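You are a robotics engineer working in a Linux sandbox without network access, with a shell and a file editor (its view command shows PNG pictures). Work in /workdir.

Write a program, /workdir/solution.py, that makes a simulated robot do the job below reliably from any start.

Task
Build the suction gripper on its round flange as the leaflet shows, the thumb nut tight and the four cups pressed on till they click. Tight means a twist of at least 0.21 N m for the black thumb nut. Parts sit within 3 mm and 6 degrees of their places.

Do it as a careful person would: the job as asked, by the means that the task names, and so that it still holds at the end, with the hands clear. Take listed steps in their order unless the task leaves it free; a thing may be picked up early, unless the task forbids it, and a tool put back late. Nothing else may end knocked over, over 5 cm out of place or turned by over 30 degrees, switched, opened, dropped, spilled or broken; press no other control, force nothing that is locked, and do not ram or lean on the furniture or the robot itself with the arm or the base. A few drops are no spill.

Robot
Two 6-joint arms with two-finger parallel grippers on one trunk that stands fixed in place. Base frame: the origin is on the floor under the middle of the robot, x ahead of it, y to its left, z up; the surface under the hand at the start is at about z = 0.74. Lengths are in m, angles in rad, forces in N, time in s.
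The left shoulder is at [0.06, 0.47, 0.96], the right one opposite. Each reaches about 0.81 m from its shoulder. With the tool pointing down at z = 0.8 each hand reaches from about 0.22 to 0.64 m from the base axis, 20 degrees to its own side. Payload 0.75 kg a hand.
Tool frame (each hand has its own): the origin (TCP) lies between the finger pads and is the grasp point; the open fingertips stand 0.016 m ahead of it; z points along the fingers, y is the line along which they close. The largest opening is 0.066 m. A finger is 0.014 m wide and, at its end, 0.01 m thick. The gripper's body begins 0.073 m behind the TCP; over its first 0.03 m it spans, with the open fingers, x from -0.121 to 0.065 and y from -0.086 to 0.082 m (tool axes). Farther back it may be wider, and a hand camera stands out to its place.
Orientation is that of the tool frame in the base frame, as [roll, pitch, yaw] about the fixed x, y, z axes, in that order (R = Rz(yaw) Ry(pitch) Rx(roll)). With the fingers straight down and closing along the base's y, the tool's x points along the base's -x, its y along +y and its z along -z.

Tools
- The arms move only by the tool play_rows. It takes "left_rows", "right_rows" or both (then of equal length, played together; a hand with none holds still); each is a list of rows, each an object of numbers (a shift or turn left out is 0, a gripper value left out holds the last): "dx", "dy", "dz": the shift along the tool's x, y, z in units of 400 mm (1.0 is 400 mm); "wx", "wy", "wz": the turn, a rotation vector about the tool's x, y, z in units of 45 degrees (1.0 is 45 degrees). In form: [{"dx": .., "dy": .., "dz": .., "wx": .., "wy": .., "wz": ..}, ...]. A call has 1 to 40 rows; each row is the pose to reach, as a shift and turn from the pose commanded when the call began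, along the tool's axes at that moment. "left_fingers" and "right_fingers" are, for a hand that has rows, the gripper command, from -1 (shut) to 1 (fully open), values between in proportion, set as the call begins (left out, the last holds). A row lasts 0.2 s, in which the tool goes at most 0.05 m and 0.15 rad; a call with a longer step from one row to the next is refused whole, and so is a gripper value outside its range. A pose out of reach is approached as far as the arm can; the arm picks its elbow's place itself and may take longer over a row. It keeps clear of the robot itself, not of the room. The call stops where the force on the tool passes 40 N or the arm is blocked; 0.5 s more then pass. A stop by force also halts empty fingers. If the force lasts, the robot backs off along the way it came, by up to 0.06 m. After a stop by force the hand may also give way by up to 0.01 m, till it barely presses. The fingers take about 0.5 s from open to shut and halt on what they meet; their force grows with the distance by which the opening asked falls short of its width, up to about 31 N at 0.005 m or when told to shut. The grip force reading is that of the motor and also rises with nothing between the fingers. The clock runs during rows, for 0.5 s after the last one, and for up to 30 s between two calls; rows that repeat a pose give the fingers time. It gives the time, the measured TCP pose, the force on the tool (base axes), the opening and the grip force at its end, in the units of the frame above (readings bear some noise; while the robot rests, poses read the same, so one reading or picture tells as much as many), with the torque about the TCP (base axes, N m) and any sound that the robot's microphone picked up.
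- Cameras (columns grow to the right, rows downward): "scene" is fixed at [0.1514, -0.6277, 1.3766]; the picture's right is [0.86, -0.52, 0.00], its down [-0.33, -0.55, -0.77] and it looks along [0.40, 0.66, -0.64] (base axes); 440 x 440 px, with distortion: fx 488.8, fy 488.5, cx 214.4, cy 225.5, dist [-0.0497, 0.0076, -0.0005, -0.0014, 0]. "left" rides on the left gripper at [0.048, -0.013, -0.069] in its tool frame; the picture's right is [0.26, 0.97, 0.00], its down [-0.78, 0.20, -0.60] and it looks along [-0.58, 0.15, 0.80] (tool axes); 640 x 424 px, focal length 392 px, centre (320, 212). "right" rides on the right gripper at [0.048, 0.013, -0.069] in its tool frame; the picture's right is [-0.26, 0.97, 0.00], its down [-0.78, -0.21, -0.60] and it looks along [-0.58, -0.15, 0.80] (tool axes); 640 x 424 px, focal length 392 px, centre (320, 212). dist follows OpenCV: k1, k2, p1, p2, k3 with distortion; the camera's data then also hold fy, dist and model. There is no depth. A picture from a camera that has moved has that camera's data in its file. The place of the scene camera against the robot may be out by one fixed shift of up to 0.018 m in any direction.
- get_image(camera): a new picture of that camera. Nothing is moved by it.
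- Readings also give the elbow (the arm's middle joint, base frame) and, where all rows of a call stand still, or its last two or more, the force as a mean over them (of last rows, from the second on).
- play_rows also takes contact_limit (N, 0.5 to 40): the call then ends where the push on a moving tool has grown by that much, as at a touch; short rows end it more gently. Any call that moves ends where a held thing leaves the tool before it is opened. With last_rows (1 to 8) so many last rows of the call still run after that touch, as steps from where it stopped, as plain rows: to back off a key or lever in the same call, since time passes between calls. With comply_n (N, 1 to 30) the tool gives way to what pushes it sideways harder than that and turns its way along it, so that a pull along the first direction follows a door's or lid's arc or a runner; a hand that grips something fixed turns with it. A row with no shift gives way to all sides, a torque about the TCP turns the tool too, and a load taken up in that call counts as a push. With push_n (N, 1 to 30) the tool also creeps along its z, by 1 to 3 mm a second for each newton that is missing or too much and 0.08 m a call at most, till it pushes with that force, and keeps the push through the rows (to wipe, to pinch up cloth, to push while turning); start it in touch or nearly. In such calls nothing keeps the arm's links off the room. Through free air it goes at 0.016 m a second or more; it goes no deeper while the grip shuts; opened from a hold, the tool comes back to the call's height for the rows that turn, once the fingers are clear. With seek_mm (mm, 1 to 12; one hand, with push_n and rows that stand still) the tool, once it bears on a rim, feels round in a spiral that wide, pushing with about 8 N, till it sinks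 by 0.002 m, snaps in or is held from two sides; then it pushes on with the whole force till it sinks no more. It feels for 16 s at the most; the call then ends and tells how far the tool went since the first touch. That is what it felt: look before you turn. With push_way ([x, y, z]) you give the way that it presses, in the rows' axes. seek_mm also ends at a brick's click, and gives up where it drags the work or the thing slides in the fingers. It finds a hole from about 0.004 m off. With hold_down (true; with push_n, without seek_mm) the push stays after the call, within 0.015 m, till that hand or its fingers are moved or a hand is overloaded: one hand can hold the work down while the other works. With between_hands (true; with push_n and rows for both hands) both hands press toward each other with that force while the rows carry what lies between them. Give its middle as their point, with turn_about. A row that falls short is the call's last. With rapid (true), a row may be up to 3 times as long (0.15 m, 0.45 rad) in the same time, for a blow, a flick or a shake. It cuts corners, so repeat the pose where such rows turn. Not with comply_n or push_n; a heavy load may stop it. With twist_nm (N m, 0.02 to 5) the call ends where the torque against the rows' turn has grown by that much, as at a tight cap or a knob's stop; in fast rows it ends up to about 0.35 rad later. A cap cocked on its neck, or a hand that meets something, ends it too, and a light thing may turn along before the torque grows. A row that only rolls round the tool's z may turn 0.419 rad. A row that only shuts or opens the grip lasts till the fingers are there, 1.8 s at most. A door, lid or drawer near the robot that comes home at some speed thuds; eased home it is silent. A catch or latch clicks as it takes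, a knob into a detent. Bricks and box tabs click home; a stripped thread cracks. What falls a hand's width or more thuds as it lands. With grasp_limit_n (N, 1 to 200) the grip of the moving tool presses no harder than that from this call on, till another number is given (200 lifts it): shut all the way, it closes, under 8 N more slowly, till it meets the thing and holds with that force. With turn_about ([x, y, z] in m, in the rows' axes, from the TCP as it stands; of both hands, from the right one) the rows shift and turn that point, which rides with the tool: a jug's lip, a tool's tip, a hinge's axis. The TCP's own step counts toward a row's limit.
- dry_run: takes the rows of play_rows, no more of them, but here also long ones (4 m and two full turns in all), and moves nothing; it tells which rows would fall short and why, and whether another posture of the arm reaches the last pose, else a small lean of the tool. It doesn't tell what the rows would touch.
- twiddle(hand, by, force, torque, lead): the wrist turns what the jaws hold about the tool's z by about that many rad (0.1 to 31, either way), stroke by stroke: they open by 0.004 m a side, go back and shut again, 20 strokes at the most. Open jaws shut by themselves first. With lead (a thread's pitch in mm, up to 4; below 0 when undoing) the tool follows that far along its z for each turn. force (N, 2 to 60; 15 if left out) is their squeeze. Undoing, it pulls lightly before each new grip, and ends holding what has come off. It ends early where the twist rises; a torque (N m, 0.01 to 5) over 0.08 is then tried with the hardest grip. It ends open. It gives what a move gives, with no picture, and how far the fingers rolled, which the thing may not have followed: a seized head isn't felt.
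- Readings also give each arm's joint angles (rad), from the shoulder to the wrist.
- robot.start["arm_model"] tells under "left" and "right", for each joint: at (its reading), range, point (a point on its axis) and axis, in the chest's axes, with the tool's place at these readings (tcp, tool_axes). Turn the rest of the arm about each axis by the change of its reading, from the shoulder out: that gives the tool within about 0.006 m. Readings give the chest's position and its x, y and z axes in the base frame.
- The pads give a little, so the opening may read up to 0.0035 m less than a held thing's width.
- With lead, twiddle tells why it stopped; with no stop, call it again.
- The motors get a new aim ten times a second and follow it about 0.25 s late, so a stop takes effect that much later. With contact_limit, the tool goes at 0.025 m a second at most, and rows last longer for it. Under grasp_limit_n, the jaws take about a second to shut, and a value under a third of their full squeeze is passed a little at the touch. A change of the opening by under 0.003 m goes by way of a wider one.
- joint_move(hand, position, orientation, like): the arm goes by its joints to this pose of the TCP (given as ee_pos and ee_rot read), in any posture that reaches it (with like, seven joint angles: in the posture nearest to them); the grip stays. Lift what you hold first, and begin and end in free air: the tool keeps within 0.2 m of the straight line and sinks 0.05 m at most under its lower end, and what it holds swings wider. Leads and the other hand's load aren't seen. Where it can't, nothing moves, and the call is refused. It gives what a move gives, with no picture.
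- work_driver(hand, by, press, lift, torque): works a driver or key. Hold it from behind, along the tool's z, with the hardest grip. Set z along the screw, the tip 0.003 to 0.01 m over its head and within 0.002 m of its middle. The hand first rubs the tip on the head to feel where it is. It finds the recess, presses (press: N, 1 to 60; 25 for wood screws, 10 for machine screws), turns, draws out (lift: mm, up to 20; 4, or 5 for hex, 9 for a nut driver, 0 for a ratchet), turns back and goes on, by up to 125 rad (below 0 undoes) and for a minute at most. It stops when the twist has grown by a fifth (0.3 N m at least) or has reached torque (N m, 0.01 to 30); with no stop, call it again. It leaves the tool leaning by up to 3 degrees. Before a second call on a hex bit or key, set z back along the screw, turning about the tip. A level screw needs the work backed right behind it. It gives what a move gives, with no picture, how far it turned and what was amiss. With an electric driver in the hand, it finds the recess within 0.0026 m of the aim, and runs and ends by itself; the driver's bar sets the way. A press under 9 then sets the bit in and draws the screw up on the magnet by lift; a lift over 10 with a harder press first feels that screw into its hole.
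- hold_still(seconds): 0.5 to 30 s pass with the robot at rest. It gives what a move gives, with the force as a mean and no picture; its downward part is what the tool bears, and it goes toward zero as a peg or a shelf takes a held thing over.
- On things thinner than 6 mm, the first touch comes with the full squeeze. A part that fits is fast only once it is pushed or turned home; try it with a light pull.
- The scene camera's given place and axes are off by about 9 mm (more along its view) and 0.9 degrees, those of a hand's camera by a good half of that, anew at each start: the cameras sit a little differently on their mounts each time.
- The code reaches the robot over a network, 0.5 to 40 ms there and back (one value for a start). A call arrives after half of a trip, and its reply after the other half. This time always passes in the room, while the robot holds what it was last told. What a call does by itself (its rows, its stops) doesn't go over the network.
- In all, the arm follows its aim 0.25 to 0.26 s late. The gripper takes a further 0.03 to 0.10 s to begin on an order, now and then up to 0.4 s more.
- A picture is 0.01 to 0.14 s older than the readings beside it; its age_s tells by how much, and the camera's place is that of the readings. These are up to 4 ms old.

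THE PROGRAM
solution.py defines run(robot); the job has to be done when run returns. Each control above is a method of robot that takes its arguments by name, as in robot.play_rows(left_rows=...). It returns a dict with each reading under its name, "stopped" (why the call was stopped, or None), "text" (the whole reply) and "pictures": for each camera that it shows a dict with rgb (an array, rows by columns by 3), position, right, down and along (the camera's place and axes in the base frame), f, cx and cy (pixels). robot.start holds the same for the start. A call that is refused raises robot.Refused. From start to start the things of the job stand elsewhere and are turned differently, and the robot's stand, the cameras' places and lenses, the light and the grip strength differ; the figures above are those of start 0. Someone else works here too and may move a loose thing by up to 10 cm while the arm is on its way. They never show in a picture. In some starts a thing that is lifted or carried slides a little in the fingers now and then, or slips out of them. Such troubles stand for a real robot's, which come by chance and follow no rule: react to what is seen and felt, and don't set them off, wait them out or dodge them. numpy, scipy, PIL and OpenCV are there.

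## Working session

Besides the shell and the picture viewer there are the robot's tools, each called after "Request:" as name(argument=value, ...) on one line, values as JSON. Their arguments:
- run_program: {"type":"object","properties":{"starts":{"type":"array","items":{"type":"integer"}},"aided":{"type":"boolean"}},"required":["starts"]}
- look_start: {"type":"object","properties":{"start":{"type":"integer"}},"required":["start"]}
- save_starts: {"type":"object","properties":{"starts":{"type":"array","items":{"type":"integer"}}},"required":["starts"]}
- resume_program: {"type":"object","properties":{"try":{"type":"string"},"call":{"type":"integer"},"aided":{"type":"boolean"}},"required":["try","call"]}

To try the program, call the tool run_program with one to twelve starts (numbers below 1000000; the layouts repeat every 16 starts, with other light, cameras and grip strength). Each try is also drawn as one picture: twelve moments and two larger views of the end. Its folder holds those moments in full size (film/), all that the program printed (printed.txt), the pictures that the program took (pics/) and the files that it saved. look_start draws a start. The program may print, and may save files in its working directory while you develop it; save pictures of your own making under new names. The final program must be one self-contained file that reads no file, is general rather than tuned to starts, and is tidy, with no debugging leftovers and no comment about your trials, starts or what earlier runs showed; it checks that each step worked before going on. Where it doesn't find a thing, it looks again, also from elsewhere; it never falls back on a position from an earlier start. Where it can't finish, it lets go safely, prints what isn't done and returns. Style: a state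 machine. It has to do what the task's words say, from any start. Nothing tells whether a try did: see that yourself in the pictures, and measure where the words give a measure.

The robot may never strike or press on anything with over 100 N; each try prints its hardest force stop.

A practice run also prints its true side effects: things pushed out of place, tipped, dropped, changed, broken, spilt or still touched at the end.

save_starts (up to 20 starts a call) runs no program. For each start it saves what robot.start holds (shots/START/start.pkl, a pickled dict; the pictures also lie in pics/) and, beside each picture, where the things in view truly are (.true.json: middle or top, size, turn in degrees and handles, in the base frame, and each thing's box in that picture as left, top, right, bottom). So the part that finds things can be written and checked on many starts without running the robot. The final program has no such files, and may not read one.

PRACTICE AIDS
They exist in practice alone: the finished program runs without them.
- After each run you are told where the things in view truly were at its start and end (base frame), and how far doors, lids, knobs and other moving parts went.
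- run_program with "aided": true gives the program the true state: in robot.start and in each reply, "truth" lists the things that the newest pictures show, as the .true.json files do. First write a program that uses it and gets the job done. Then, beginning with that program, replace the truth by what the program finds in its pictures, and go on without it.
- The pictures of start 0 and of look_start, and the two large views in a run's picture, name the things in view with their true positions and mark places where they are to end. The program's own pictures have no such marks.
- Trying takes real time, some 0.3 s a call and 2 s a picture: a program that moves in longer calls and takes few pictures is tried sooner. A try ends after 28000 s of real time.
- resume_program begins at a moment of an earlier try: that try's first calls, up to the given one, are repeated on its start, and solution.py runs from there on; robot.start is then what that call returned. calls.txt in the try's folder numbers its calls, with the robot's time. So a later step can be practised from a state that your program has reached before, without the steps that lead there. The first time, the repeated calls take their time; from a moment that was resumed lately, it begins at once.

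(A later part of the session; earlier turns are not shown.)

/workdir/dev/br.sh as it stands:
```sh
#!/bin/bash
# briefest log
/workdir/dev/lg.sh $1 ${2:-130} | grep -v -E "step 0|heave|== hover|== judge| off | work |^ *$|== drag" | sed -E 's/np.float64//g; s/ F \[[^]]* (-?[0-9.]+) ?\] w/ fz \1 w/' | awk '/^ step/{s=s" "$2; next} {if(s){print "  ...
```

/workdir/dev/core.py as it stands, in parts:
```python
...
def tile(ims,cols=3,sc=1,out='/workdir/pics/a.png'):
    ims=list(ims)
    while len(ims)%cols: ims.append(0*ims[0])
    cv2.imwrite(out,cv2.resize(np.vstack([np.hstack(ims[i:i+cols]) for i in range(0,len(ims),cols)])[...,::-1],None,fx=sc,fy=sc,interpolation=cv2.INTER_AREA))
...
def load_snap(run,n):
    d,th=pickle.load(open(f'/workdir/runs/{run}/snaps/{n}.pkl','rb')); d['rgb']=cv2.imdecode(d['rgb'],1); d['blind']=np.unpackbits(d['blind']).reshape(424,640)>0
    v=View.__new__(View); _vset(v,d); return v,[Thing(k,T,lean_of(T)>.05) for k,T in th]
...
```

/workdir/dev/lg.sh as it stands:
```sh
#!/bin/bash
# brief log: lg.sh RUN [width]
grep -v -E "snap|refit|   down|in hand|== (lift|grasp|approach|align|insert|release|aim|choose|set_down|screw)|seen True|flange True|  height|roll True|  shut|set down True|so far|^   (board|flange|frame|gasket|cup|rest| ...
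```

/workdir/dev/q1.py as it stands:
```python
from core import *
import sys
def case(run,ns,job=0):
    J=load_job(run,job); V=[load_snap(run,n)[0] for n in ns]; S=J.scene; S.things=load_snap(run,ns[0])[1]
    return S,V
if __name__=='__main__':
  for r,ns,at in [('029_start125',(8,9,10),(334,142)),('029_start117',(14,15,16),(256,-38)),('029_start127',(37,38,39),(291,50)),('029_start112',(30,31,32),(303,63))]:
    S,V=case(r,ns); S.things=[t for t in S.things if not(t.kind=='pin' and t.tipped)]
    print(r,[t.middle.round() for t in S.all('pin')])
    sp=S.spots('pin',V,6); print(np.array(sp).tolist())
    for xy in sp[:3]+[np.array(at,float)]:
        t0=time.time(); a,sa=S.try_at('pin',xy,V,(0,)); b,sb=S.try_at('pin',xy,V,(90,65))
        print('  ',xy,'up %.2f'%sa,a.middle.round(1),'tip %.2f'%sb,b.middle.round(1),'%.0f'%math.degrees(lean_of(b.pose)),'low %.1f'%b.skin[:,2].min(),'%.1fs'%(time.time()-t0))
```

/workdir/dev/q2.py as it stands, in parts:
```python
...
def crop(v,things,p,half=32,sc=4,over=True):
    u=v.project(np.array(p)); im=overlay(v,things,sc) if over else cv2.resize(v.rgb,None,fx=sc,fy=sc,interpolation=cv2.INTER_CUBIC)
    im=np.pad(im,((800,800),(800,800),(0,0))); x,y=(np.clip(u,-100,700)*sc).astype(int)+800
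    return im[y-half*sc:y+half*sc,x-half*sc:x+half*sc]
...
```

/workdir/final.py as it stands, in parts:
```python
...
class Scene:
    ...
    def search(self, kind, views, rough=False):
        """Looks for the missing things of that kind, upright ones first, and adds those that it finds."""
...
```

Request:
run_program(starts=[1008,1009,1010,1011,1012,1013,1014,1015])

```text
start 1008: the program ran to its end; ended at 2006 s after 1047 calls; force stops 0; side effects: none; picture: runs/030_start1008/film.png
truly, at the start (base frame, m): gripper flange middle [0.464, 0.042, 0.777], turned -102.0 degrees; dowel pin middle [0.417, -0.292, 0.755], turned -21.0 degrees; dowel pin middle [0.367, 0.148, 0.755], turned -88.0 degrees; red gasket middle [0.277, -0.048, 0.742], turned 83.0 degrees; blue cup frame middle [0.497, 0.248, 0.758], turned 140.0 degrees; thick washer middle [0.314, -0.261, 0.742], turned 4.0 degrees; black thumb nut middle [0.361, 0.089, 0.747], turned 141.0 degrees; orange suction cup middle [0.292, -0.131, 0.754], turned 72.0 degrees; orange suction cup middle [0.632, -0.185, 0.754], turned 180.0 degrees; orange suction cup middle [0.314, -0.192, 0.754], turned -63.0 degrees; orange suction cup middle [0.364, -0.026, 0.754], turned -50.0 degrees; wooden parts board middle [0.435, -0.175, 0.749], turned -90.0 degrees; wooden rest block middle [0.325, 0.2, 0.747], turned -90.0 degrees
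truly, at the end (base frame, m): gripper flange middle [0.456, 0.092, 0.777], turned -144.0 degrees; dowel pin middle [0.434, 0.076, 0.783], turned 137.0 degrees; red gasket middle [0.456, 0.091, 0.784], turned -144.0 degrees; blue cup frame middle [0.456, 0.091, 0.804], turned -144.0 degrees; black thumb nut middle [0.456, 0.092, 0.809], turned -58.0 degrees; orange suction cup middle [0.391, 0.086, 0.826], turned 47.0 degrees; orange suction cup middle [0.48, 0.151, 0.826], turned -31.0 degrees; orange suction cup middle [0.431, 0.031, 0.826], turned -131.0 degrees; orange suction cup middle [0.52, 0.096, 0.826], turned 174.0 degrees; new element middle [0.395, -0.59, 0.767], turned -90.0 degrees; wooden rest block middle [0.325, 0.2, 0.747], turned -90.0 degrees; wooden parts board middle [0.435, -0.175, 0.749], turned -90.0 degrees; dark parts rack middle [0.505, 0.635, 0.75], turned -90.0 degrees; clogged element middle [0.435, -0.74, 0.799], turned -90.0 degrees
The suction gripper is built.

start 1009: the program ran to its end; ended at 1625 s after 867 calls; force stops 0; side effects: none; picture: runs/030_start1009/film.png
truly, at the start (base frame, m): gripper flange middle [0.35, 0.138, 0.777], turned -151.0 degrees; dowel pin middle [0.28, -0.025, 0.755], turned 33.0 degrees; dowel pin middle [0.425, -0.236, 0.755], turned -7.0 degrees; red gasket middle [0.534, 0.171, 0.751], turned 33.0 degrees; blue cup frame middle [0.465, 0.301, 0.758], turned -169.0 degrees; thick washer middle [0.372, -0.191, 0.742], turned 148.0 degrees; black thumb nut middle [0.507, 0.142, 0.747], turned -157.0 degrees; orange suction cup middle [0.314, -0.148, 0.754], turned 121.0 degrees; orange suction cup middle [0.54, 0.031, 0.754], turned 135.0 degrees; orange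 suction cup middle [0.454, 0.099, 0.754], turned 86.0 degrees; orange suction cup middle [0.563, -0.147, 0.754], turned 167.0 degrees; wooden parts board middle [0.435, -0.075, 0.749], turned -90.0 degrees; wooden rest block middle [0.325, 0.3, 0.747], turned -90.0 degrees; gripper leaflet middle [0.741, 0.15, 0.873], turned -93.0 degrees
truly, at the end (base frame, m): gripper flange middle [0.354, 0.135, 0.777], turned 73.0 degrees; dowel pin middle [0.346, 0.11, 0.783], turned -118.0 degrees; red gasket middle [0.353, 0.135, 0.784], turned 73.0 degrees; blue cup frame middle [0.355, 0.135, 0.804], turned 73.0 degrees; black thumb nut middle [0.354, 0.135, 0.809], turned 71.0 degrees; orange suction cup middle [0.306, 0.092, 0.826], turned 53.0 degrees; orange suction cup middle [0.403, 0.178, 0.826], turned 74.0 degrees; orange suction cup middle [0.338, 0.197, 0.826], turned -6.0 degrees; orange suction cup middle [0.371, 0.072, 0.826], turned -165.0 degrees; new element middle [0.395, -0.49, 0.767], turned -90.0 degrees; wooden rest block middle [0.325, 0.3, 0.747], turned -90.0 degrees; clogged element middle [0.435, -0.64, 0.799], turned -90.0 degrees; white fuse middle [0.47, 0.713, 0.765], turned -90.0 degrees; wooden parts board middle [0.435, -0.075, 0.749], turned -90.0 degrees
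The suction gripper is built.

start 1010: the program ran to its end; ended at 1171 s after 434 calls; force stops 0; side effects: none; picture: runs/030_start1010/film.png
truly, at the start (base frame, m): gripper flange middle [0.368, 0.046, 0.777], turned 32.0 degrees; dowel pin middle [0.247, 0.043, 0.755], turned -23.0 degrees; dowel pin middle [0.332, 0.138, 0.755], turned 18.0 degrees; red gasket middle [0.306, 0.281, 0.742], turned 72.0 degrees; blue cup frame middle [0.473, 0.257, 0.758], turned 18.0 degrees; thick washer middle [0.518, 0.087, 0.742], turned -165.0 degrees; black thumb nut middle [0.293, -0.271, 0.747], turned -96.0 degrees; orange suction cup middle [0.372, -0.347, 0.754], turned -77.0 degrees; orange suction cup middle [0.449, -0.332, 0.754], turned 84.0 degrees; orange suction cup middle [0.553, -0.181, 0.754], turned 131.0 degrees; orange suction cup middle [0.54, 0.03, 0.754], turned -111.0 degrees; wooden rest block middle [0.325, 0.2, 0.747], turned -90.0 degrees; wooden parts board middle [0.435, -0.175, 0.749], turned -90.0 degrees; gripper leaflet middle [0.708, -0.004, 0.873], turned -94.0 degrees
truly, at the end (base frame, m): gripper flange middle [0.342, 0.05, 0.777], turned -90.0 degrees; dowel pin middle [0.341, 0.077, 0.783], turned 26.0 degrees; red gasket middle [0.306, 0.281, 0.742], turned 72.0 degrees; blue cup frame middle [0.473, 0.257, 0.758], turned 18.0 degrees; black thumb nut middle [0.293, -0.271, 0.747], turned -96.0 degrees; orange suction cup middle [0.372, -0.347, 0.754], turned -77.0 degrees; orange suction cup middle [0.449, -0.332, 0.754], turned 84.0 degrees; orange suction cup middle [0.553, -0.181, 0.754], turned 131.0 degrees; orange suction cup middle [0.54, 0.03, 0.754], turned -111.0 degrees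; new element middle [0.395, -0.59, 0.767], turned -90.0 degrees; wooden rest block middle [0.325, 0.2, 0.747], turned -90.0 degrees; wooden parts board middle [0.435, -0.175, 0.749], turned -90.0 degrees; clogged element middle [0.435, -0.74, 0.799], turned -90.0 degrees
Not done: pin, gasket, frame, washer, nut, cup, cup, cup, cup (no hand can take the pin to its place).

start 1011: the program ran to its end; ended at 1477 s after 838 calls; force stops 0; side effects: none; picture: runs/030_start1011/film.png
truly, at the start (base frame, m): gripper flange middle [0.404, 0.001, 0.777], turned -177.0 degrees; dowel pin middle [0.382, -0.104, 0.755], turned -137.0 degrees; dowel pin middle [0.589, -0.25, 0.755], turned 22.0 degrees; red gasket middle [0.338, 0.144, 0.751], turned -100.0 degrees; blue cup frame middle [0.503, 0.241, 0.758], turned -11.0 degrees; thick washer middle [0.402, -0.246, 0.742], turned 174.0 degrees; black thumb nut middle [0.533, -0.062, 0.747], turned 109.0 degrees; orange suction cup middle [0.439, 0.111, 0.754], turned -55.0 degrees; orange suction cup middle [0.541, 0.001, 0.754], turned -153.0 degrees; orange suction cup middle [0.511, 0.118, 0.754], turned 31.0 degrees; orange suction cup middle [0.338, -0.172, 0.754], turned -159.0 degrees; wooden parts board middle [0.485, -0.225, 0.749], turned -90.0 degrees; wooden rest block middle [0.371, 0.15, 0.747], turned -88.0 degrees
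truly, at the end (base frame, m): gripper flange middle [0.365, 0.039, 0.777], turned 39.0 degrees; dowel pin middle [0.344, 0.022, 0.783], turned 141.0 degrees; red gasket middle [0.365, 0.04, 0.784], turned 39.0 degrees; blue cup frame middle [0.365, 0.039, 0.804], turned -141.0 degrees; black thumb nut middle [0.365, 0.039, 0.809], turned 166.0 degrees; orange suction cup middle [0.386, 0.1, 0.826], turned 134.0 degrees; orange suction cup middle [0.429, 0.047, 0.826], turned 149.0 degrees; orange suction cup middle [0.301, 0.03, 0.826], turned -19.0 degrees; orange suction cup middle [0.343, -0.022, 0.826], turned 158.0 degrees; wooden rest block middle [0.37, 0.15, 0.747], turned -88.0 degrees; wooden parts board middle [0.485, -0.225, 0.749], turned -90.0 degrees; new element middle [0.445, -0.64, 0.767], turned -90.0 degrees; dark parts rack middle [0.555, 0.585, 0.75], turned -90.0 degrees
The suction gripper is built.

start 1012: the program ran to its end; ended at 909 s after 348 calls; force stops 0; side effects: none; picture: runs/030_start1012/film.png
truly, at the start (base frame, m): gripper flange middle [0.382, -0.002, 0.777], turned -90.0 degrees; dowel pin middle [0.278, -0.249, 0.755], turned 175.0 degrees; dowel pin middle [0.46, 0.083, 0.755], turned 147.0 degrees; red gasket middle [0.596, -0.042, 0.742], turned 72.0 degrees; blue cup frame middle [0.513, 0.212, 0.758], turned 95.0 degrees; thick washer middle [0.322, -0.148, 0.742], turned 133.0 degrees; black thumb nut middle [0.34, -0.222, 0.747], turned -171.0 degrees; orange suction cup middle [0.414, 0.126, 0.754], turned -110.0 degrees; orange suction cup middle [0.594, -0.143, 0.754], turned -93.0 degrees; orange suction cup middle [0.348, 0.104, 0.754], turned 27.0 degrees; orange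 suction cup middle [0.62, -0.233, 0.754], turned -93.0 degrees; wooden rest block middle [0.325, 0.2, 0.747], turned -90.0 degrees; wooden parts board middle [0.435, -0.175, 0.749], turned -90.0 degrees
truly, at the end (base frame, m): gripper flange middle [0.343, -0.366, 0.777], turned -31.0 degrees; dowel pin middle [0.347, -0.379, 0.786], turned -98.0 degrees; dowel pin middle [0.32, -0.352, 0.783], turned -179.0 degrees; blue cup frame middle [0.513, 0.212, 0.758], turned 95.0 degrees; thick washer middle [0.322, -0.148, 0.742], turned 133.0 degrees; black thumb nut middle [0.34, -0.222, 0.747], turned -171.0 degrees; orange suction cup middle [0.594, -0.143, 0.754], turned -93.0 degrees; orange suction cup middle [0.348, 0.104, 0.754], turned 27.0 degrees; orange suction cup middle [0.62, -0.233, 0.754], turned -93.0 degrees; new element middle [0.395, -0.59, 0.767], turned -90.0 degrees; wooden rest block middle [0.325, 0.2, 0.747], turned -90.0 degrees; wooden parts board middle [0.435, -0.175, 0.749], turned -90.0 degrees; clogged element middle [0.435, -0.74, 0.799], turned -90.0 degrees
Not done: pin, gasket, frame, washer, nut, cup, cup, cup, cup (a part is nowhere to be seen).

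start 1013: the program ran to its end; ended at 634 s after 327 calls; force stops 0; side effects: sg gasket on the floor; picture: runs/030_start1013/film.png
truly, at the start (base frame, m): gripper flange middle [0.518, -0.06, 0.777], turned -108.0 degrees; dowel pin middle [0.256, -0.041, 0.755], turned -92.0 degrees; dowel pin middle [0.369, -0.063, 0.755], turned -111.0 degrees; red gasket middle [0.323, 0.197, 0.742], turned -13.0 degrees; blue cup frame middle [0.539, 0.142, 0.758], turned 38.0 degrees; thick washer middle [0.392, -0.414, 0.742], turned 61.0 degrees; black thumb nut middle [0.407, 0.0, 0.747], turned -123.0 degrees; orange suction cup middle [0.503, -0.307, 0.762], turned -82.0 degrees; orange suction cup middle [0.268, -0.187, 0.754], turned -127.0 degrees; orange suction cup middle [0.343, -0.21, 0.754], turned -124.0 degrees; orange suction cup middle [0.318, -0.109, 0.754], turned 148.0 degrees; wooden rest block middle [0.325, 0.1, 0.747], turned -90.0 degrees; wooden parts board middle [0.459, -0.245, 0.749], turned -90.0 degrees; gripper leaflet middle [0.77, -0.146, 0.873], turned -89.0 degrees
truly, at the end (base frame, m): gripper flange middle [0.317, 0.008, 0.777], turned -75.0 degrees; dowel pin middle [0.324, -0.018, 0.783], turned -171.0 degrees; dowel pin middle [0.31, 0.034, 0.783], turned -116.0 degrees; blue cup frame middle [0.539, 0.142, 0.758], turned 38.0 degrees; thick washer middle [0.392, -0.414, 0.742], turned 61.0 degrees; black thumb nut middle [0.407, 0.0, 0.747], turned -123.0 degrees; orange suction cup middle [0.503, -0.307, 0.762], turned -82.0 degrees; orange suction cup middle [0.268, -0.187, 0.754], turned -127.0 degrees; orange suction cup middle [0.343, -0.21, 0.754], turned -124.0 degrees; orange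 suction cup middle [0.318, -0.109, 0.754], turned 148.0 degrees; red mushroom head middle [0.345, 0.46, 0.754], turned -90.0 degrees; orange lamp lens middle [0.31, 0.53, 0.751], turned -90.0 degrees; grey fuse cap middle [0.38, 0.53, 0.754], turned -90.0 degrees; white fuse middle [0.47, 0.473, 0.765], turned -90.0 degrees; white fuse middle [0.47, 0.513, 0.765], turned -90.0 degrees; wooden parts board middle [0.459, -0.245, 0.749], turned -90.0 degrees
Not done: gasket, frame, washer, nut, cup, cup, cup, cup (a part is nowhere to be seen).

start 1014: the program ran to its end; ended at 523 s after 217 calls; force stops 0; side effects: sg dowel0 is still touched; picture: runs/030_start1014/film.png
truly, at the start (base frame, m): gripper flange middle [0.541, 0.206, 0.777], turned 13.0 degrees; dowel pin middle [0.39, 0.094, 0.755], turned -127.0 degrees; dowel pin middle [0.419, 0.003, 0.755], turned 134.0 degrees; red gasket middle [0.297, 0.267, 0.742], turned 6.0 degrees; blue cup frame middle [0.554, 0.009, 0.758], turned -31.0 degrees; thick washer middle [0.553, -0.172, 0.742], turned 5.0 degrees; black thumb nut middle [0.305, -0.158, 0.747], turned 154.0 degrees; orange suction cup middle [0.428, -0.165, 0.762], turned 93.0 degrees; orange suction cup middle [0.293, -0.255, 0.754], turned -33.0 degrees; orange suction cup middle [0.376, -0.031, 0.754], turned 60.0 degrees; orange suction cup middle [0.404, -0.048, 0.76], turned 4.0 degrees; wooden rest block middle [0.325, 0.2, 0.747], turned -90.0 degrees; wooden parts board middle [0.426, -0.193, 0.749], turned -85.0 degrees
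truly, at the end (base frame, m): gripper flange middle [0.285, -0.008, 0.777], turned -90.0 degrees; dowel pin middle [0.108, 0.05, 0.144], turned 85.0 degrees; dowel pin middle [0.285, 0.019, 0.783], turned 87.0 degrees; red gasket middle [0.297, 0.267, 0.742], turned 6.0 degrees; blue cup frame middle [0.554, 0.009, 0.758], turned -31.0 degrees; thick washer middle [0.553, -0.172, 0.742], turned 5.0 degrees; black thumb nut middle [0.305, -0.158, 0.747], turned 154.0 degrees; orange suction cup middle [0.428, -0.165, 0.762], turned 93.0 degrees; orange suction cup middle [0.293, -0.255, 0.754], turned -33.0 degrees; orange suction cup middle [0.376, -0.031, 0.754], turned 60.0 degrees; orange suction cup middle [0.404, -0.048, 0.76], turned 4.0 degrees; new element middle [0.395, -0.59, 0.767], turned -90.0 degrees; wooden rest block middle [0.325, 0.2, 0.747], turned -90.0 degrees; wooden parts board middle [0.426, -0.193, 0.749], turned -85.0 degrees; clogged element middle [0.435, -0.74, 0.799], turned -90.0 degrees
Not done: pin, gasket, frame, washer, nut, cup, cup, cup, cup (a part is nowhere to be seen).

start 1015: the program ran to its end; ended at 1738 s after 889 calls; force stops 0; side effects: sg cup1 on the floor; picture: runs/030_start1015/film.png
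truly, at the start (base frame, m): gripper flange middle [0.435, 0.165, 0.777], turned -120.0 degrees; dowel pin middle [0.414, 0.071, 0.755], turned 80.0 degrees; dowel pin middle [0.508, -0.124, 0.763], turned -15.0 degrees; red gasket middle [0.361, 0.396, 0.742], turned 30.0 degrees; blue cup frame middle [0.52, 0.355, 0.758], turned -149.0 degrees; thick washer middle [0.386, -0.153, 0.742], turned 45.0 degrees; black thumb nut middle [0.32, 0.089, 0.747], turned 102.0 degrees; orange suction cup middle [0.63, -0.106, 0.754], turned 20.0 degrees; orange suction cup middle [0.309, 0.01, 0.754], turned 72.0 degrees; orange suction cup middle [0.326, -0.106, 0.754], turned -36.0 degrees; orange suction cup middle [0.577, 0.196, 0.754], turned 129.0 degrees; wooden rest block middle [0.375, 0.3, 0.747], turned -90.0 degrees; wooden parts board middle [0.451, -0.078, 0.749], turned -83.0 degrees
truly, at the end (base frame, m): gripper flange middle [0.437, 0.169, 0.777], turned 180.0 degrees; dowel pin middle [0.464, 0.169, 0.783], turned -58.0 degrees; dowel pin middle [0.41, 0.169, 0.783], turned 102.0 degrees; red gasket middle [0.437, 0.168, 0.784], turned 0.0 degrees; blue cup frame middle [0.437, 0.169, 0.804], turned 0.0 degrees; black thumb nut middle [0.437, 0.169, 0.809], turned 6.0 degrees; orange suction cup middle [0.383, 0.135, 0.826], turned 50.0 degrees; orange suction cup middle [0.382, 0.203, 0.826], turned -134.0 degrees; orange suction cup middle [0.492, 0.203, 0.826], turned -166.0 degrees; wooden rest block middle [0.375, 0.3, 0.747], turned -90.0 degrees; new element middle [0.445, -0.49, 0.767], turned -90.0 degrees; clogged element middle [0.485, -0.64, 0.799], turned -90.0 degrees; red mushroom head middle [0.395, 0.66, 0.754], turned -90.0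 degrees; orange lamp lens middle [0.36, 0.73, 0.751], turned -90.0 degrees; white fuse middle [0.52, 0.673, 0.765], turned -90.0 degrees; grey fuse cap middle [0.43, 0.73, 0.754], turned -90.0 degrees
Not done: cup (a part is nowhere to be seen).
```

```bash
cd /workdir; for r in 1010 1012 1013 1014; do echo "#### $r"; dev/br.sh 030_start$r 125 | grep -v -E "aside|drag \[|slipped|flight stopped|== (leave|survey|finish|recover)" | awk '/on flange/{if(++k>1)next} !/on flange/{k=0} {print}' | head -42; done
```

```text
#### 1010
 errand l pin (325,138) cost 0.2 take 0.1 lean 0 open 16 slant 0 -> seat
== find 52 t 137
 on flange pin [335. 37. 786.] 0.50 lean 90
 found pin [334.7 36.6 785.8] lean 90
 errand l flange (361,46) cost 4.3 take 0.3 lean 0 open 16 slant 0 -> [405. 110.] 0
 errand l pin (239,43) cost 0.3 take 0.2 lean 7 open 16 slant 7 -> seat
 CHECK [('pin', (0.1))]
 errand l pin (334,36) cost 10.0 take 4.1 lean 37 open 16 slant 52 -> seat
 seen False [0. 0. 0.] sup -0.00
== find 146 t 295
 found pin [ 590.2 -180.1 752.3] lean 58
 errand r pin (590,-180) cost 10.3 take 5.1 lean 23 open 10 slant 37 -> [305. 0.] 0
 seen False [0. 0. 0.] sup -0.10
== find 156 t 329
 on flange pin [378. 152. 764.] 0.44 lean 23
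 found pin [377.6 152.4 763.9] lean 23
 errand l pin (377,152) cost 0.7 take 0.6 lean 15 open 16 slant 7 -> seat
 seen False [0. 0. 0.] sup 0.03
== find 166 t 380
 on flange pin [386. 130. 786.] 0.41 lean 90
== find 173 t 397
 on flange pin [385. 130. 786.] 0.43 lean 90
 found pin [385.4 130. 785.7] lean 90
 errand l flange (405,109) cost 14.9 take 0.2 lean 0 open 16 slant 0 -> [335. 50.] 0
 errand l pin (385,130) cost 11.4 take 4.8 lean 44 open 16 slant 45 -> seat
 seen False [0. 0. 0.] sup 0.01
== find 287 t 629
 on flange pin [348. 75. 786.] 0.37 lean 90
== find 294 t 651
 on flange pin [349. 75. 786.] 0.28 lean 90
== find 323 t 749
 on flange pin [373. 57. 754.] 0.43 lean 90
 found pin [373.1 57. 753.5] lean 90
 errand l pin (373,57) cost 20.5 take 5.8 lean 0 open 10 slant 90 -> [355. 260.] 90
 seen False [0. 0. 0.] sup 0.01
== find 362 t 914
 on flange pin [350. 75. 786.] 0.38 lean 90
== find 368 t 928
 on flange pin [349. 75. 786.] 0.28 lean 90
== find 397 t 1015
 found pin [ 592.9 -185.3 751.1] lean 67
 errand none
#### 1012
 errand l flange (380,4) cost 6.2 take 1.1 lean 7 open 16 slant 7 -> [315. 10.] 0
 errand r pin (279,-243) cost 0.3 take 0.2 lean 0 open 16 slant 0 -> seat
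== find 94 t 185
 on flange pin [310. 0. 786.] 0.36 lean 90
== find 101 t 205
 on flange pin [310. 1. 786.] 0.39 lean 90
== find 130 t 304
 on flange pin [310. 0. 786.] 0.50 lean 90
 found pin [310.2 0.4 786.1] lean 90
 errand l pin (457,91) cost 0.5 take 0.4 lean 7 open 16 slant 7 -> seat
   stalls 1 2
 CHECK [('pin', (0.7))]
 errand r flange (316,7) cost 15.6 take 0.5 lean 7 open 16 slant 7 -> [ 345. -360.] 0
 errand r pin (310,0) cost 8.9 take 3.0 lean 37 open 16 slant 52 -> seat
 seen False [0. 0. 0.] sup -0.00
== find 275 t 636
 on flange pin [ 350. -373. 786.] 0.22 lean 90
== find 282 t 657
 on flange pin [ 350. -372. 786.] 0.39 lean 90
== find 311 t 749
 on flange pin [ 354. -370. 786.] 0.20 lean 90
#### 1013
 errand r flange (516,-56) cost 11.1 take 2.6 lean 22 open 16 slant 22 -> [315. 10.] 0
 errand r pin (367,-60) cost 0.3 take 0.2 lean 0 open 16 slant 0 -> seat
 FORCED DROP pin [366. -59. 848.]
== find 102 t 176
 found pin [346. -71.6 743.8] lean 90
 errand r pin (254,-38) cost 0.4 take 0.2 lean 7 open 16 slant 7 -> seat
 CHECK [('pin', (0.5))]
 errand r pin (345,-71) cost 23.2 take 0.2 lean 0 open 16 slant 90 -> [425. -50.] 90
== find 171 t 282
 found pin [424.6 -50.6 743.9] lean 90
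 errand l pin (424,-50) cost 12.4 take 4.0 lean 37 open 16 slant 52 -> seat
   stalls 1
 CHECK [('pin', (0.6))]
 errand l gasket (320,199) cost 0.3 take 0.2 lean 0 open 16 slant 0 -> seat
 CHECK [('gasket', inf)]
 CHECK [('gasket', inf)]
== find 255 t 431
== find 261 t 446
== find 290 t 517
#### 1014
 errand l flange (540,206) cost 3.9 take 0.5 lean 7 open 16 slant 7 -> [285. -10.] 0
 errand l pin (389,93) cost 0.2 take 0.2 lean 0 open 16 slant 0 -> seat
== find 105 t 194
 on flange pin [222. 11. 754.] 0.40 lean 11
== find 112 t 210
 on flange pin [282. 33. 753.] 0.23 lean 90
== find 141 t 310
 on flange pin [272. -99. 831.] 0.35 lean 22
 errand l pin (419,2) cost 1.4 take 0.9 lean 15 open 16 slant 14 -> seat
 CHECK [('pin', (0.4))]
```

```bash
cd /workdir; awk '/errand l gasket/{f=1} f' runs/030_start1013/log.txt | head -64 | grep -v refit | cut -c1-170; grep -n "heard" runs/030_start1013/replies.txt | cut -c1-50,150-330
```

```text
  errand l gasket (320,199) cost 0.3 take 0.2 lean 0 open 16 slant 0 -> seat
== approach 221 t 379
  seen True [-0.1  0.4  0.2] sup 0.86
     [snap 37]
  seen True [-0.8 -0.1  0.3] sup 0.86
     [snap 38]
== grasp 225 t 384
    down 10 [-0.4  0.1 -0.5] fz 1.9
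    down 3 [ 0.2  0.  -0.6] fz 1.3
    down 0 [-0.2  0.3  0. ] fz 0.5
  shut [-0.4  0.1  0.2] F [-0.9  0.4  0.9] M [-0.05 -0.07 -0.03] w 33.1 g 33
== lift 230 t 390
  in hand [-0.369 -0.05  -0.55   0.001  0.003  0.004] w 33.1
     [snap 39]
== aim 233 t 393
== align 233 t 393
  in hand [-0.37  -0.046 -0.471  0.001  0.     0.005] w 33.1
     [snap 40]
  aside [-60. -20.  10.]
  in hand [-0.263 -0.083  0.338 -0.     0.019 -0.003] w 0.2
     [snap 41]
  flange True [-0.143  0.238  0.004  0.003] sup 0.65
== recover 239 t 401
  slipped F [0.2 0.  1.4] M [0.12 0.02 0.  ] w 0.2 g 24
== release 239 t 401
  work [-0.038 -0.113 -0.151 -0.003] sup 0.64
     [snap 42]
     [snap 43]
     [snap 44]
    height [ 0.132  0.289 -0.628  0.004 -0.002  0.   ] sup 0.12
  CHECK [('gasket', inf)]
  work [ 0.02  -0.028 -0.112 -0.   ] sup 0.62
     [snap 45]
     [snap 46]
     [snap 47]
    height [ 0.01   0.192 -1.355  0.003  0.     0.   ] sup 0.11
  CHECK [('gasket', inf)]
== find 255 t 431
     [snap 48]
     [snap 49]
     [snap 50]
== find 261 t 446
     [snap 51]
     [snap 52]
     [snap 53]
     [snap 54]
     [snap 55]
     [snap 56]
     [snap 57]
     [snap 58]
     [snap 59]
     [snap 60]
     [snap 61]
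     [snap 62]
     [snap 63]
     [snap 64]
== find 290 t 517
     [snap 65]
     [snap 66]
172:   t: 169.9 | left_ft_force: [0.4, -0.8, -0.2]rd: thud
417:   t: 398.3 | left_ft_force: [-0.5, 1.3, -0.8]heard: thud, thud | stopped in row 3 (left hand): the held thing left the tool; the commanded pose is now the measured one
420:   t: 399.6 | left_ft_force: [-2.6, 4.3, -1.1]ard: thud
```

```bash
cd /workdir; for r in 1010 1012; do echo "#### $r"; grep -E "snap [0-9]|== find|^== [a-z]" runs/030_start$r/log.txt | awk '/snap/{gsub(/[^0-9]/,""); if(f)s=s" "$0; next} {if(s)print "     snaps"s; s=""; f=($0~/== find/); if(f)printf "%s",$0}' | head -12 | cut -c1-100; done; cd dev; export OMP_NUM_THREADS=1; cat > _a.py <<'E'
from q2 import *
ims=[]
def row(r,ns,p,half=50):
    for n in ns:
        v,t=load_snap(r,n); ims.append(cv2.resize(crop(v,t,p,half,3,False),(260,260)))
import re
def finds(r):
    out=[];f=False
    for l in open(f'/workdir/runs/{r}/log.txt'):
        if l.startswith('=='): 
            f=l.startswith('== find ')
            if f: out.append([])
        m=re.search(r'snap (\d+)',l)
        if m and f: out[-1].append(int(m[1]))
    return out
if __name__=='__main__':
    F=finds('030_start1010'); G=finds('030_start1012')
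    row('030_start1010',F[0],(335,37,786)); row('030_start1010',F[3],(386,130,786)); row('030_start1010',F[1],(590,-180,752)); row('030_start1010',F[2],(378,152,764))
    row('030_start1010',F[5],(349,75,786)); row('030_start1012',G[0],(310,0,786)); row('030_start1012',G[3],(350,-373,786))
    tile(ims,6,1)
E
cp _a.py q5.py; python3 q5.py
```

```text
#### 1010
== find 52 t 137     snaps 3 4 5
== find 146 t 295     snaps 21 22 23
== find 156 t 329     snaps 25 26 27
== find 166 t 380     snaps 29 30 31
== find 173 t 397     snaps 32 33 34 35 36 37 38 39 40 41 42 43 44 45
== find 287 t 629     snaps 52 53 54
== find 294 t 651     snaps 55 56 57 58 59 60 61 62 63 64 65 66 67 68
== find 323 t 749     snaps 69 70 71 72 73 74 75 76 77 78 79 80 81 82
== find 362 t 914     snaps 84 85 86
== find 368 t 928     snaps 87 88 89 90 91 92 93 94 95 96 97 98 99 100
== find 397 t 1015     snaps 101 102 103 104 105 106 107 108 109 110 111 112 113 114
#### 1012
== find 94 t 185     snaps 8 9 10
== find 101 t 205     snaps 11 12 13 14 15 16 17 18 19 20 21 22 23 24
== find 130 t 304     snaps 25 26 27 28 29 30 31 32 33 34 35 36 37 38
== find 275 t 636     snaps 54 55 56
== find 282 t 657     snaps 57 58 59 60 61 62 63 64 65 66 67 68 69 70
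== find 311 t 749     snaps 71 72 73 74 75 76 77 78 79 80 81 82 83 84
```

View /workdir/pics/a.png

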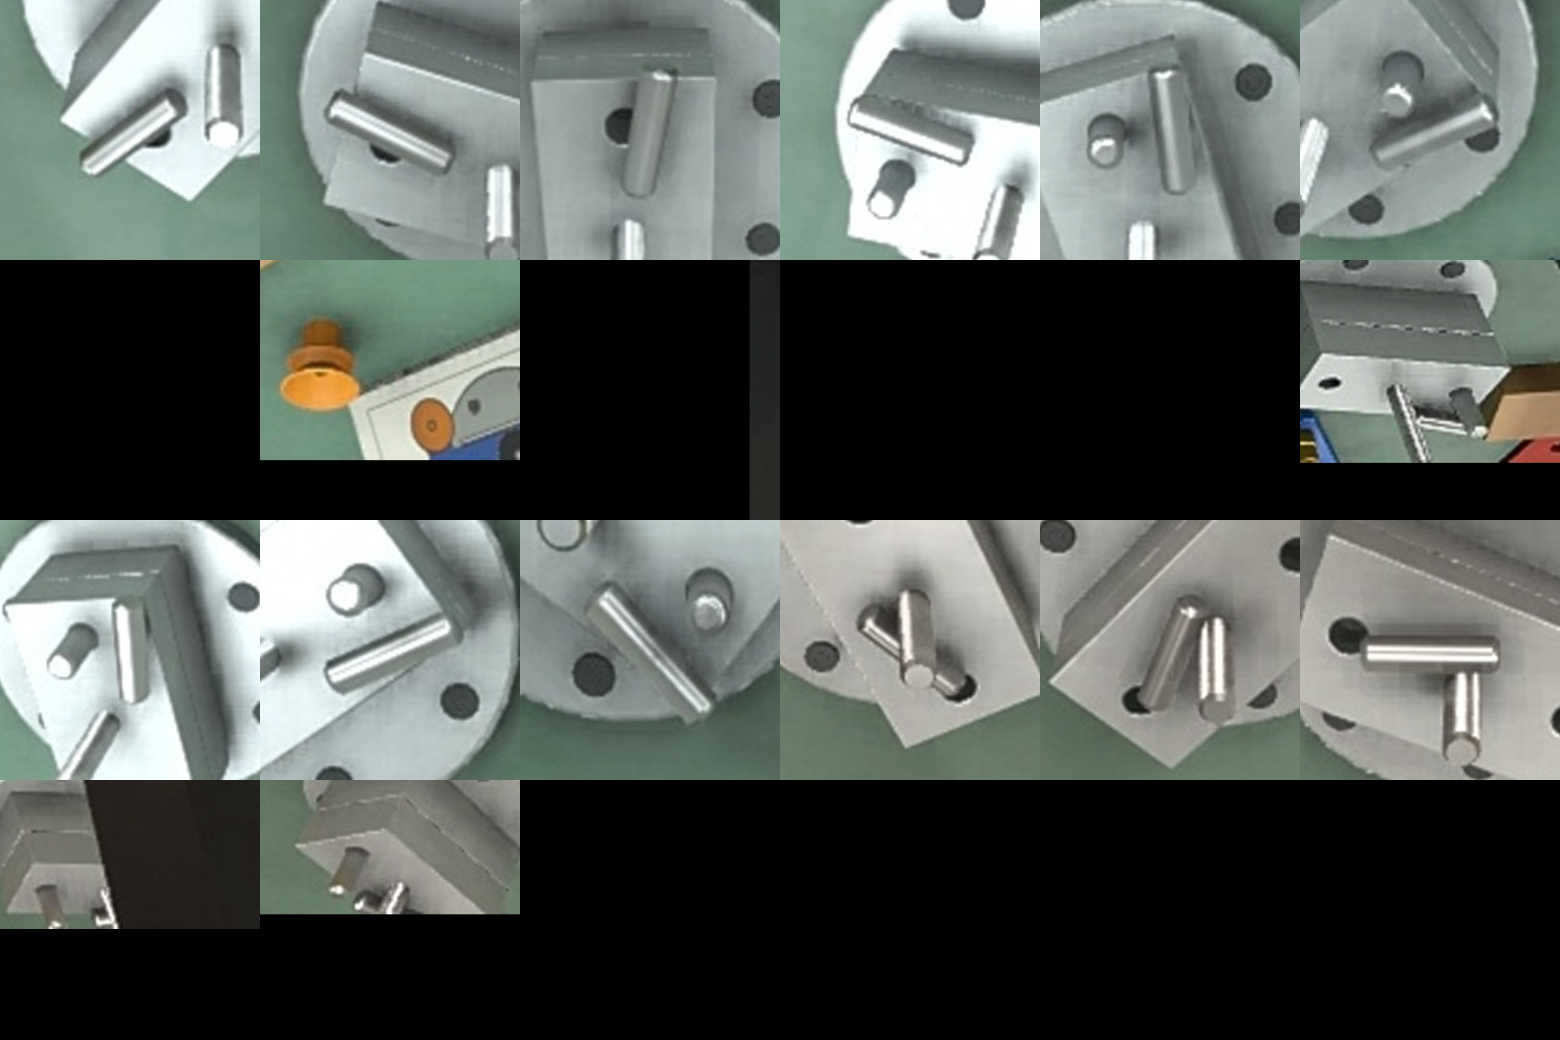

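```bash
cd /workdir; sed -i 's/| off | work /|^ off | work /' dev/br.sh; for r in 1008 1009 1011 1015; do echo "#### $r"; dev/br.sh 030_start$r 110 | grep -v -E "aside|drag \[|slipped|flight stopped|== (leave|survey|finish|recover|tighten|inspect)|errand none|CHECK \[\('[a-z]+', \(-?[07]|cost [0-4]\.[0-9] .*seat|stalls 1( 2)?$" | awk '/on flange/{if(++k>1)next} !/on flange/{k=0} {print}' | sed -E 's/ take [0-9.]+//; s/ open [0-9]+//' | head -44; done
```

```text
#### 1008
 errand l flange (467,49) cost 13.9 lean 22 slant 22 -> [455. 130.] 0
 FORCED DROP pin [471. 186. 826.] off [16. 29. 58.]
== find 98 t 187
 found pin [504.5 218.3 744. ] lean 90
 errand r pin (424,-285) cost 3.4 lean 7 slant 7 -> [295. 40.] 0
 errand l frame (497,256) cost 11.9 lean 7 slant 7 -> [415. 280.] 0
 errand l pin (504,218) cost 14.5 lean 0 slant 90 -> [305. 70.] 90
== find 225 t 410
 found pin [304.5 70.2 743.8] lean 90
 errand l pin (304,70) cost 11.8 lean 44 slant 45 -> seat
 FORCED DROP gasket [479. 113. 856.] off [ 23. -17. 74.]
== find 289 t 526
 found gasket [473.8 87.3 774.7] lean 67
 errand l gasket (473,87) cost 16.9 lean 0 slant 0 -> shove [-20. -35. 0.]
== shove 305 t 585
 shove [2.3 0.2 2.1] fz 1.9 w0.0
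 shove [2. 0.6 2. ] fz 2.4 w0.0
 shove [-0.2 -1.7 1.1] fz 1.3 w0.0
 shove [-1.1 -1.1 -2. ] fz 1.1 w0.0
== find 316 t 600
 on flange gasket [452. 83. 764.] 0.19 lean 46
== find 322 t 613
 on flange gasket [460. 54. 825.] 0.41 lean 98
== find 351 t 712
 on flange gasket [454. 84. 781.] 0.64 lean 56
 found gasket [454.2 84.1 780.6] lean 56
 errand r gasket (454,84) cost 13.0 lean 42 slant 14 -> [305. 20.] 0
 errand r washer (320,-255) cost 2.6 lean 0 slant 0 -> [305. 10.] 0
 FORCED DROP washer [ 309. -101. 877.]
== find 539 t 1080
 found washer [326.9 -52. 742.1] lean 0
 TIGHT 0.35 0.05
 FORCED DROP cup [407. 125. 847.] off [13. 1. 36.]
== find 772 t 1515
 found cup [421.8 176.5 760.8] lean 142
 errand r cup (320,-186) cost 5.5 lean 29 slant 29 -> seat
 errand r cup (638,-174) cost 7.1 lean 30 slant 29 -> [305. 0.] 0
 errand l cup (421,176) cost 18.4 lean 11 slant 150 -> [405. 260.] 100
== find 952 t 1802
 found cup [401.8 268.2 751.9] lean 71
 errand l cup (401,268) cost 7.9 lean 0 slant 0 -> shove [-40. 0. 0.]
== shove 962 t 1849
 shove [ 1.5 0.9 -0.2] fz -1.5 w0.0
 shove [ 0.3 -0.1 -0.1] fz -1.1 w0.0
#### 1009
 errand r pin (423,-237) cost 2.2 lean 0 slant 0 -> [305. 0.] 0
 FORCED DROP pin [ 425. -236. 824.]
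== find 89 t 189
 found pin [ 417.8 -220.3 743.9] lean 90
 errand r pin (417,-220) cost 15.3 lean 0 slant 90 -> [305. -40.] 90
== find 123 t 247
 found pin [304.5 -40.9 744. ] lean 90
 errand l pin (304,-40) cost 11.8 lean 44 slant 45 -> seat
 errand r washer (371,-192) cost 2.2 lean 0 slant 0 -> [305. 0.] 0
 FORCED DROP washer [351. 139. 837.] off [-2. 3. 38.]
 CHECK [('washer', inf)]
 CHECK [('washer', inf)]
== find 325 t 571
 found washer [300.1 204.9 742.1] lean 0
== find 345 t 608
 on flange washer [361. 162. 788.] 0.08 lean 13
== find 351 t 621
 found washer [240. 338.2 742.1] lean 0
 FORCED FLIP
 errand l nut (509,140) cost 19.2 lean 44 slant 135 -> [475. 210.] 98
== find 448 t 832
 found nut [472.7 211.6 755.7] lean 91
 errand l nut (472,211) cost 4.5 lean 30 slant 59 -> [455. 240.] 0
 set down False [0. 0. 0.] sup 0.03
== find 482 t 900
 found nut [454.4 249. 747.5] lean 0
 seen False [0. 0. 0.] sup -0.00
== find 492 t 929
 found nut [438.4 347.7 747.4] lean 0
 flange False [0. 0. 0. 0.] sup 0.09
 TIGHT 0.47 0.37
 FORCED DROP cup [351. 174. 851.] off [ 13. -22. 39.]
== find 702 t 1352
 on flange cup [351. 175. 812.] 0.64 lean 0
 found cup [350.7 174.6 812.1] lean 0
 errand l cup (541,28) cost 5.6 lean 30 slant 29 -> seat
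 CHECK [('frame', (1.0)), ('nut', (0.3)), ('cup', (0.6)), ('cup', (0.2
#### 1011
 errand l flange (399,3) cost 11.0 lean 15 slant 14 -> [365. 40.] 0
 FORCED DROP pin [372. 15. 792.]
 errand l gasket (333,147) cost 7.3 lean 21 slant 0 -> [355. 250.] 0
 FORCED FLIP
 errand r nut (529,-57) cost 37.3 lean 22 slant 157 -> [335. -90.] 180
== put_back 351 t 524
 errand r nut (528,-57) cost 36.3 lean 29 slant 150 -> [315. -60.] 98
 seen False [0. 0. 0.] sup 0.01
== find 369 t 563
 found nut [479.1 -22.7 747.5] lean 0
 FORCED FLIP
 errand r nut (479,-22) cost 28.2 lean 44 slant 135 -> [ 315. -120.] 98
 errand r nut (480,-18) cost 28.1 lean 44 slant 135 -> [ 315. -120.] 98
== find 403 t 651
 found nut [ 306.4 -119. 756.6] lean 91
 errand r nut (306,-119) cost 11.4 lean 33 slant 59 -> [335. -90.] 0
== find 434 t 717
 found nut [338.2 -97. 747.5] lean 0
 TIGHT 0.3 -0.30
 FORCED DROP cup [331. -25. 839.] off [-9. -5. 28.]
 CHECK [('cup', inf)]
 CHECK [('cup', inf)]
== find 633 t 1125
 found cup [340.1 -52.6 753.8] lean 180
 errand l cup (536,4) cost 7.2 lean 30 slant 29 -> seat
 errand r cup (340,-52) cost 18.9 lean 44 slant 135 -> [ 355. -180.] 100
 set down False [0. 0. 0.] sup -0.02
== find 786 t 1379
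 found cup [ 355.4 -188.4 753.4] lean 71
 errand r cup (355,-188) cost 5.4 lean 33 slant 37 -> seat
#### 1015
 FORCED DROP pin [447. 191. 784.]
 errand r pin (508,-122) cost 4.9 lean 7 slant 7 -> [345. -30.] 0
== find 149 t 284
 found gasket [411.1 389.6 742. ] lean 0
 CHECK [('gasket', (1.0))]
 errand r washer (385,-151) cost 5.0 lean 0 slant 0 -> [335. -40.] 0
 FORCED FLIP
 errand r nut (319,90) cost 28.0 lean 44 slant 135 -> [335. -40.] 98
 errand l nut (318,96) cost 21.5 lean 45 slant 135 -> [415. 380.] 98
 errand l nut (320,89) cost 23.3 lean 30 slant 150 -> [505. 290.] 98
== find 359 t 674
 found nut [512.2 287.1 756.2] lean 91
 FORCED FLIP
 errand l nut (512,287) cost 7.2 lean 6 slant 82 -> [515. 290.] 0
 set down False [0. 0. 0.] sup 0.13
== find 390 t 734
 found nut [516.3 294.5 747.3] lean 0
== turn_over 424 t 786
== put_back 426 t 789
 errand l nut (518,296) cost 29.5 lean 45 slant 135 -> [455. 340.] 98
== find 466 t 871
 found nut [458.3 341.7 755.8] lean 90
 errand l nut (458,341) cost 5.3 lean 37 slant 52 -> [455. 340.] 0
 set down False [0. 0. 0.] sup 0.07
== find 499 t 942
 found nut [456.4 348.6 747.5] lean 0
 TIGHT 0.4 0.22
 FORCED DROP cup [359. 186. 839.] off [-22. -17. 28.]
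== find 688 t 1322
 on flange cup [471. 134. 820.] 0.03 lean 73
== find 694 t 1334
 on flange cup [482. 204. 815.] 0.04 lean 112
== find 723 t 1408
 on flange cup [364. 202. 758.] 0.03 lean 96
   stalls 1 1
== press 803 t 1611
 press 0 [0.9 0.2 0.3] fz 2.2 w0.1 
 errand r cup (630,-103) cost 10.5 lean 37 slant 37 -> seat
```

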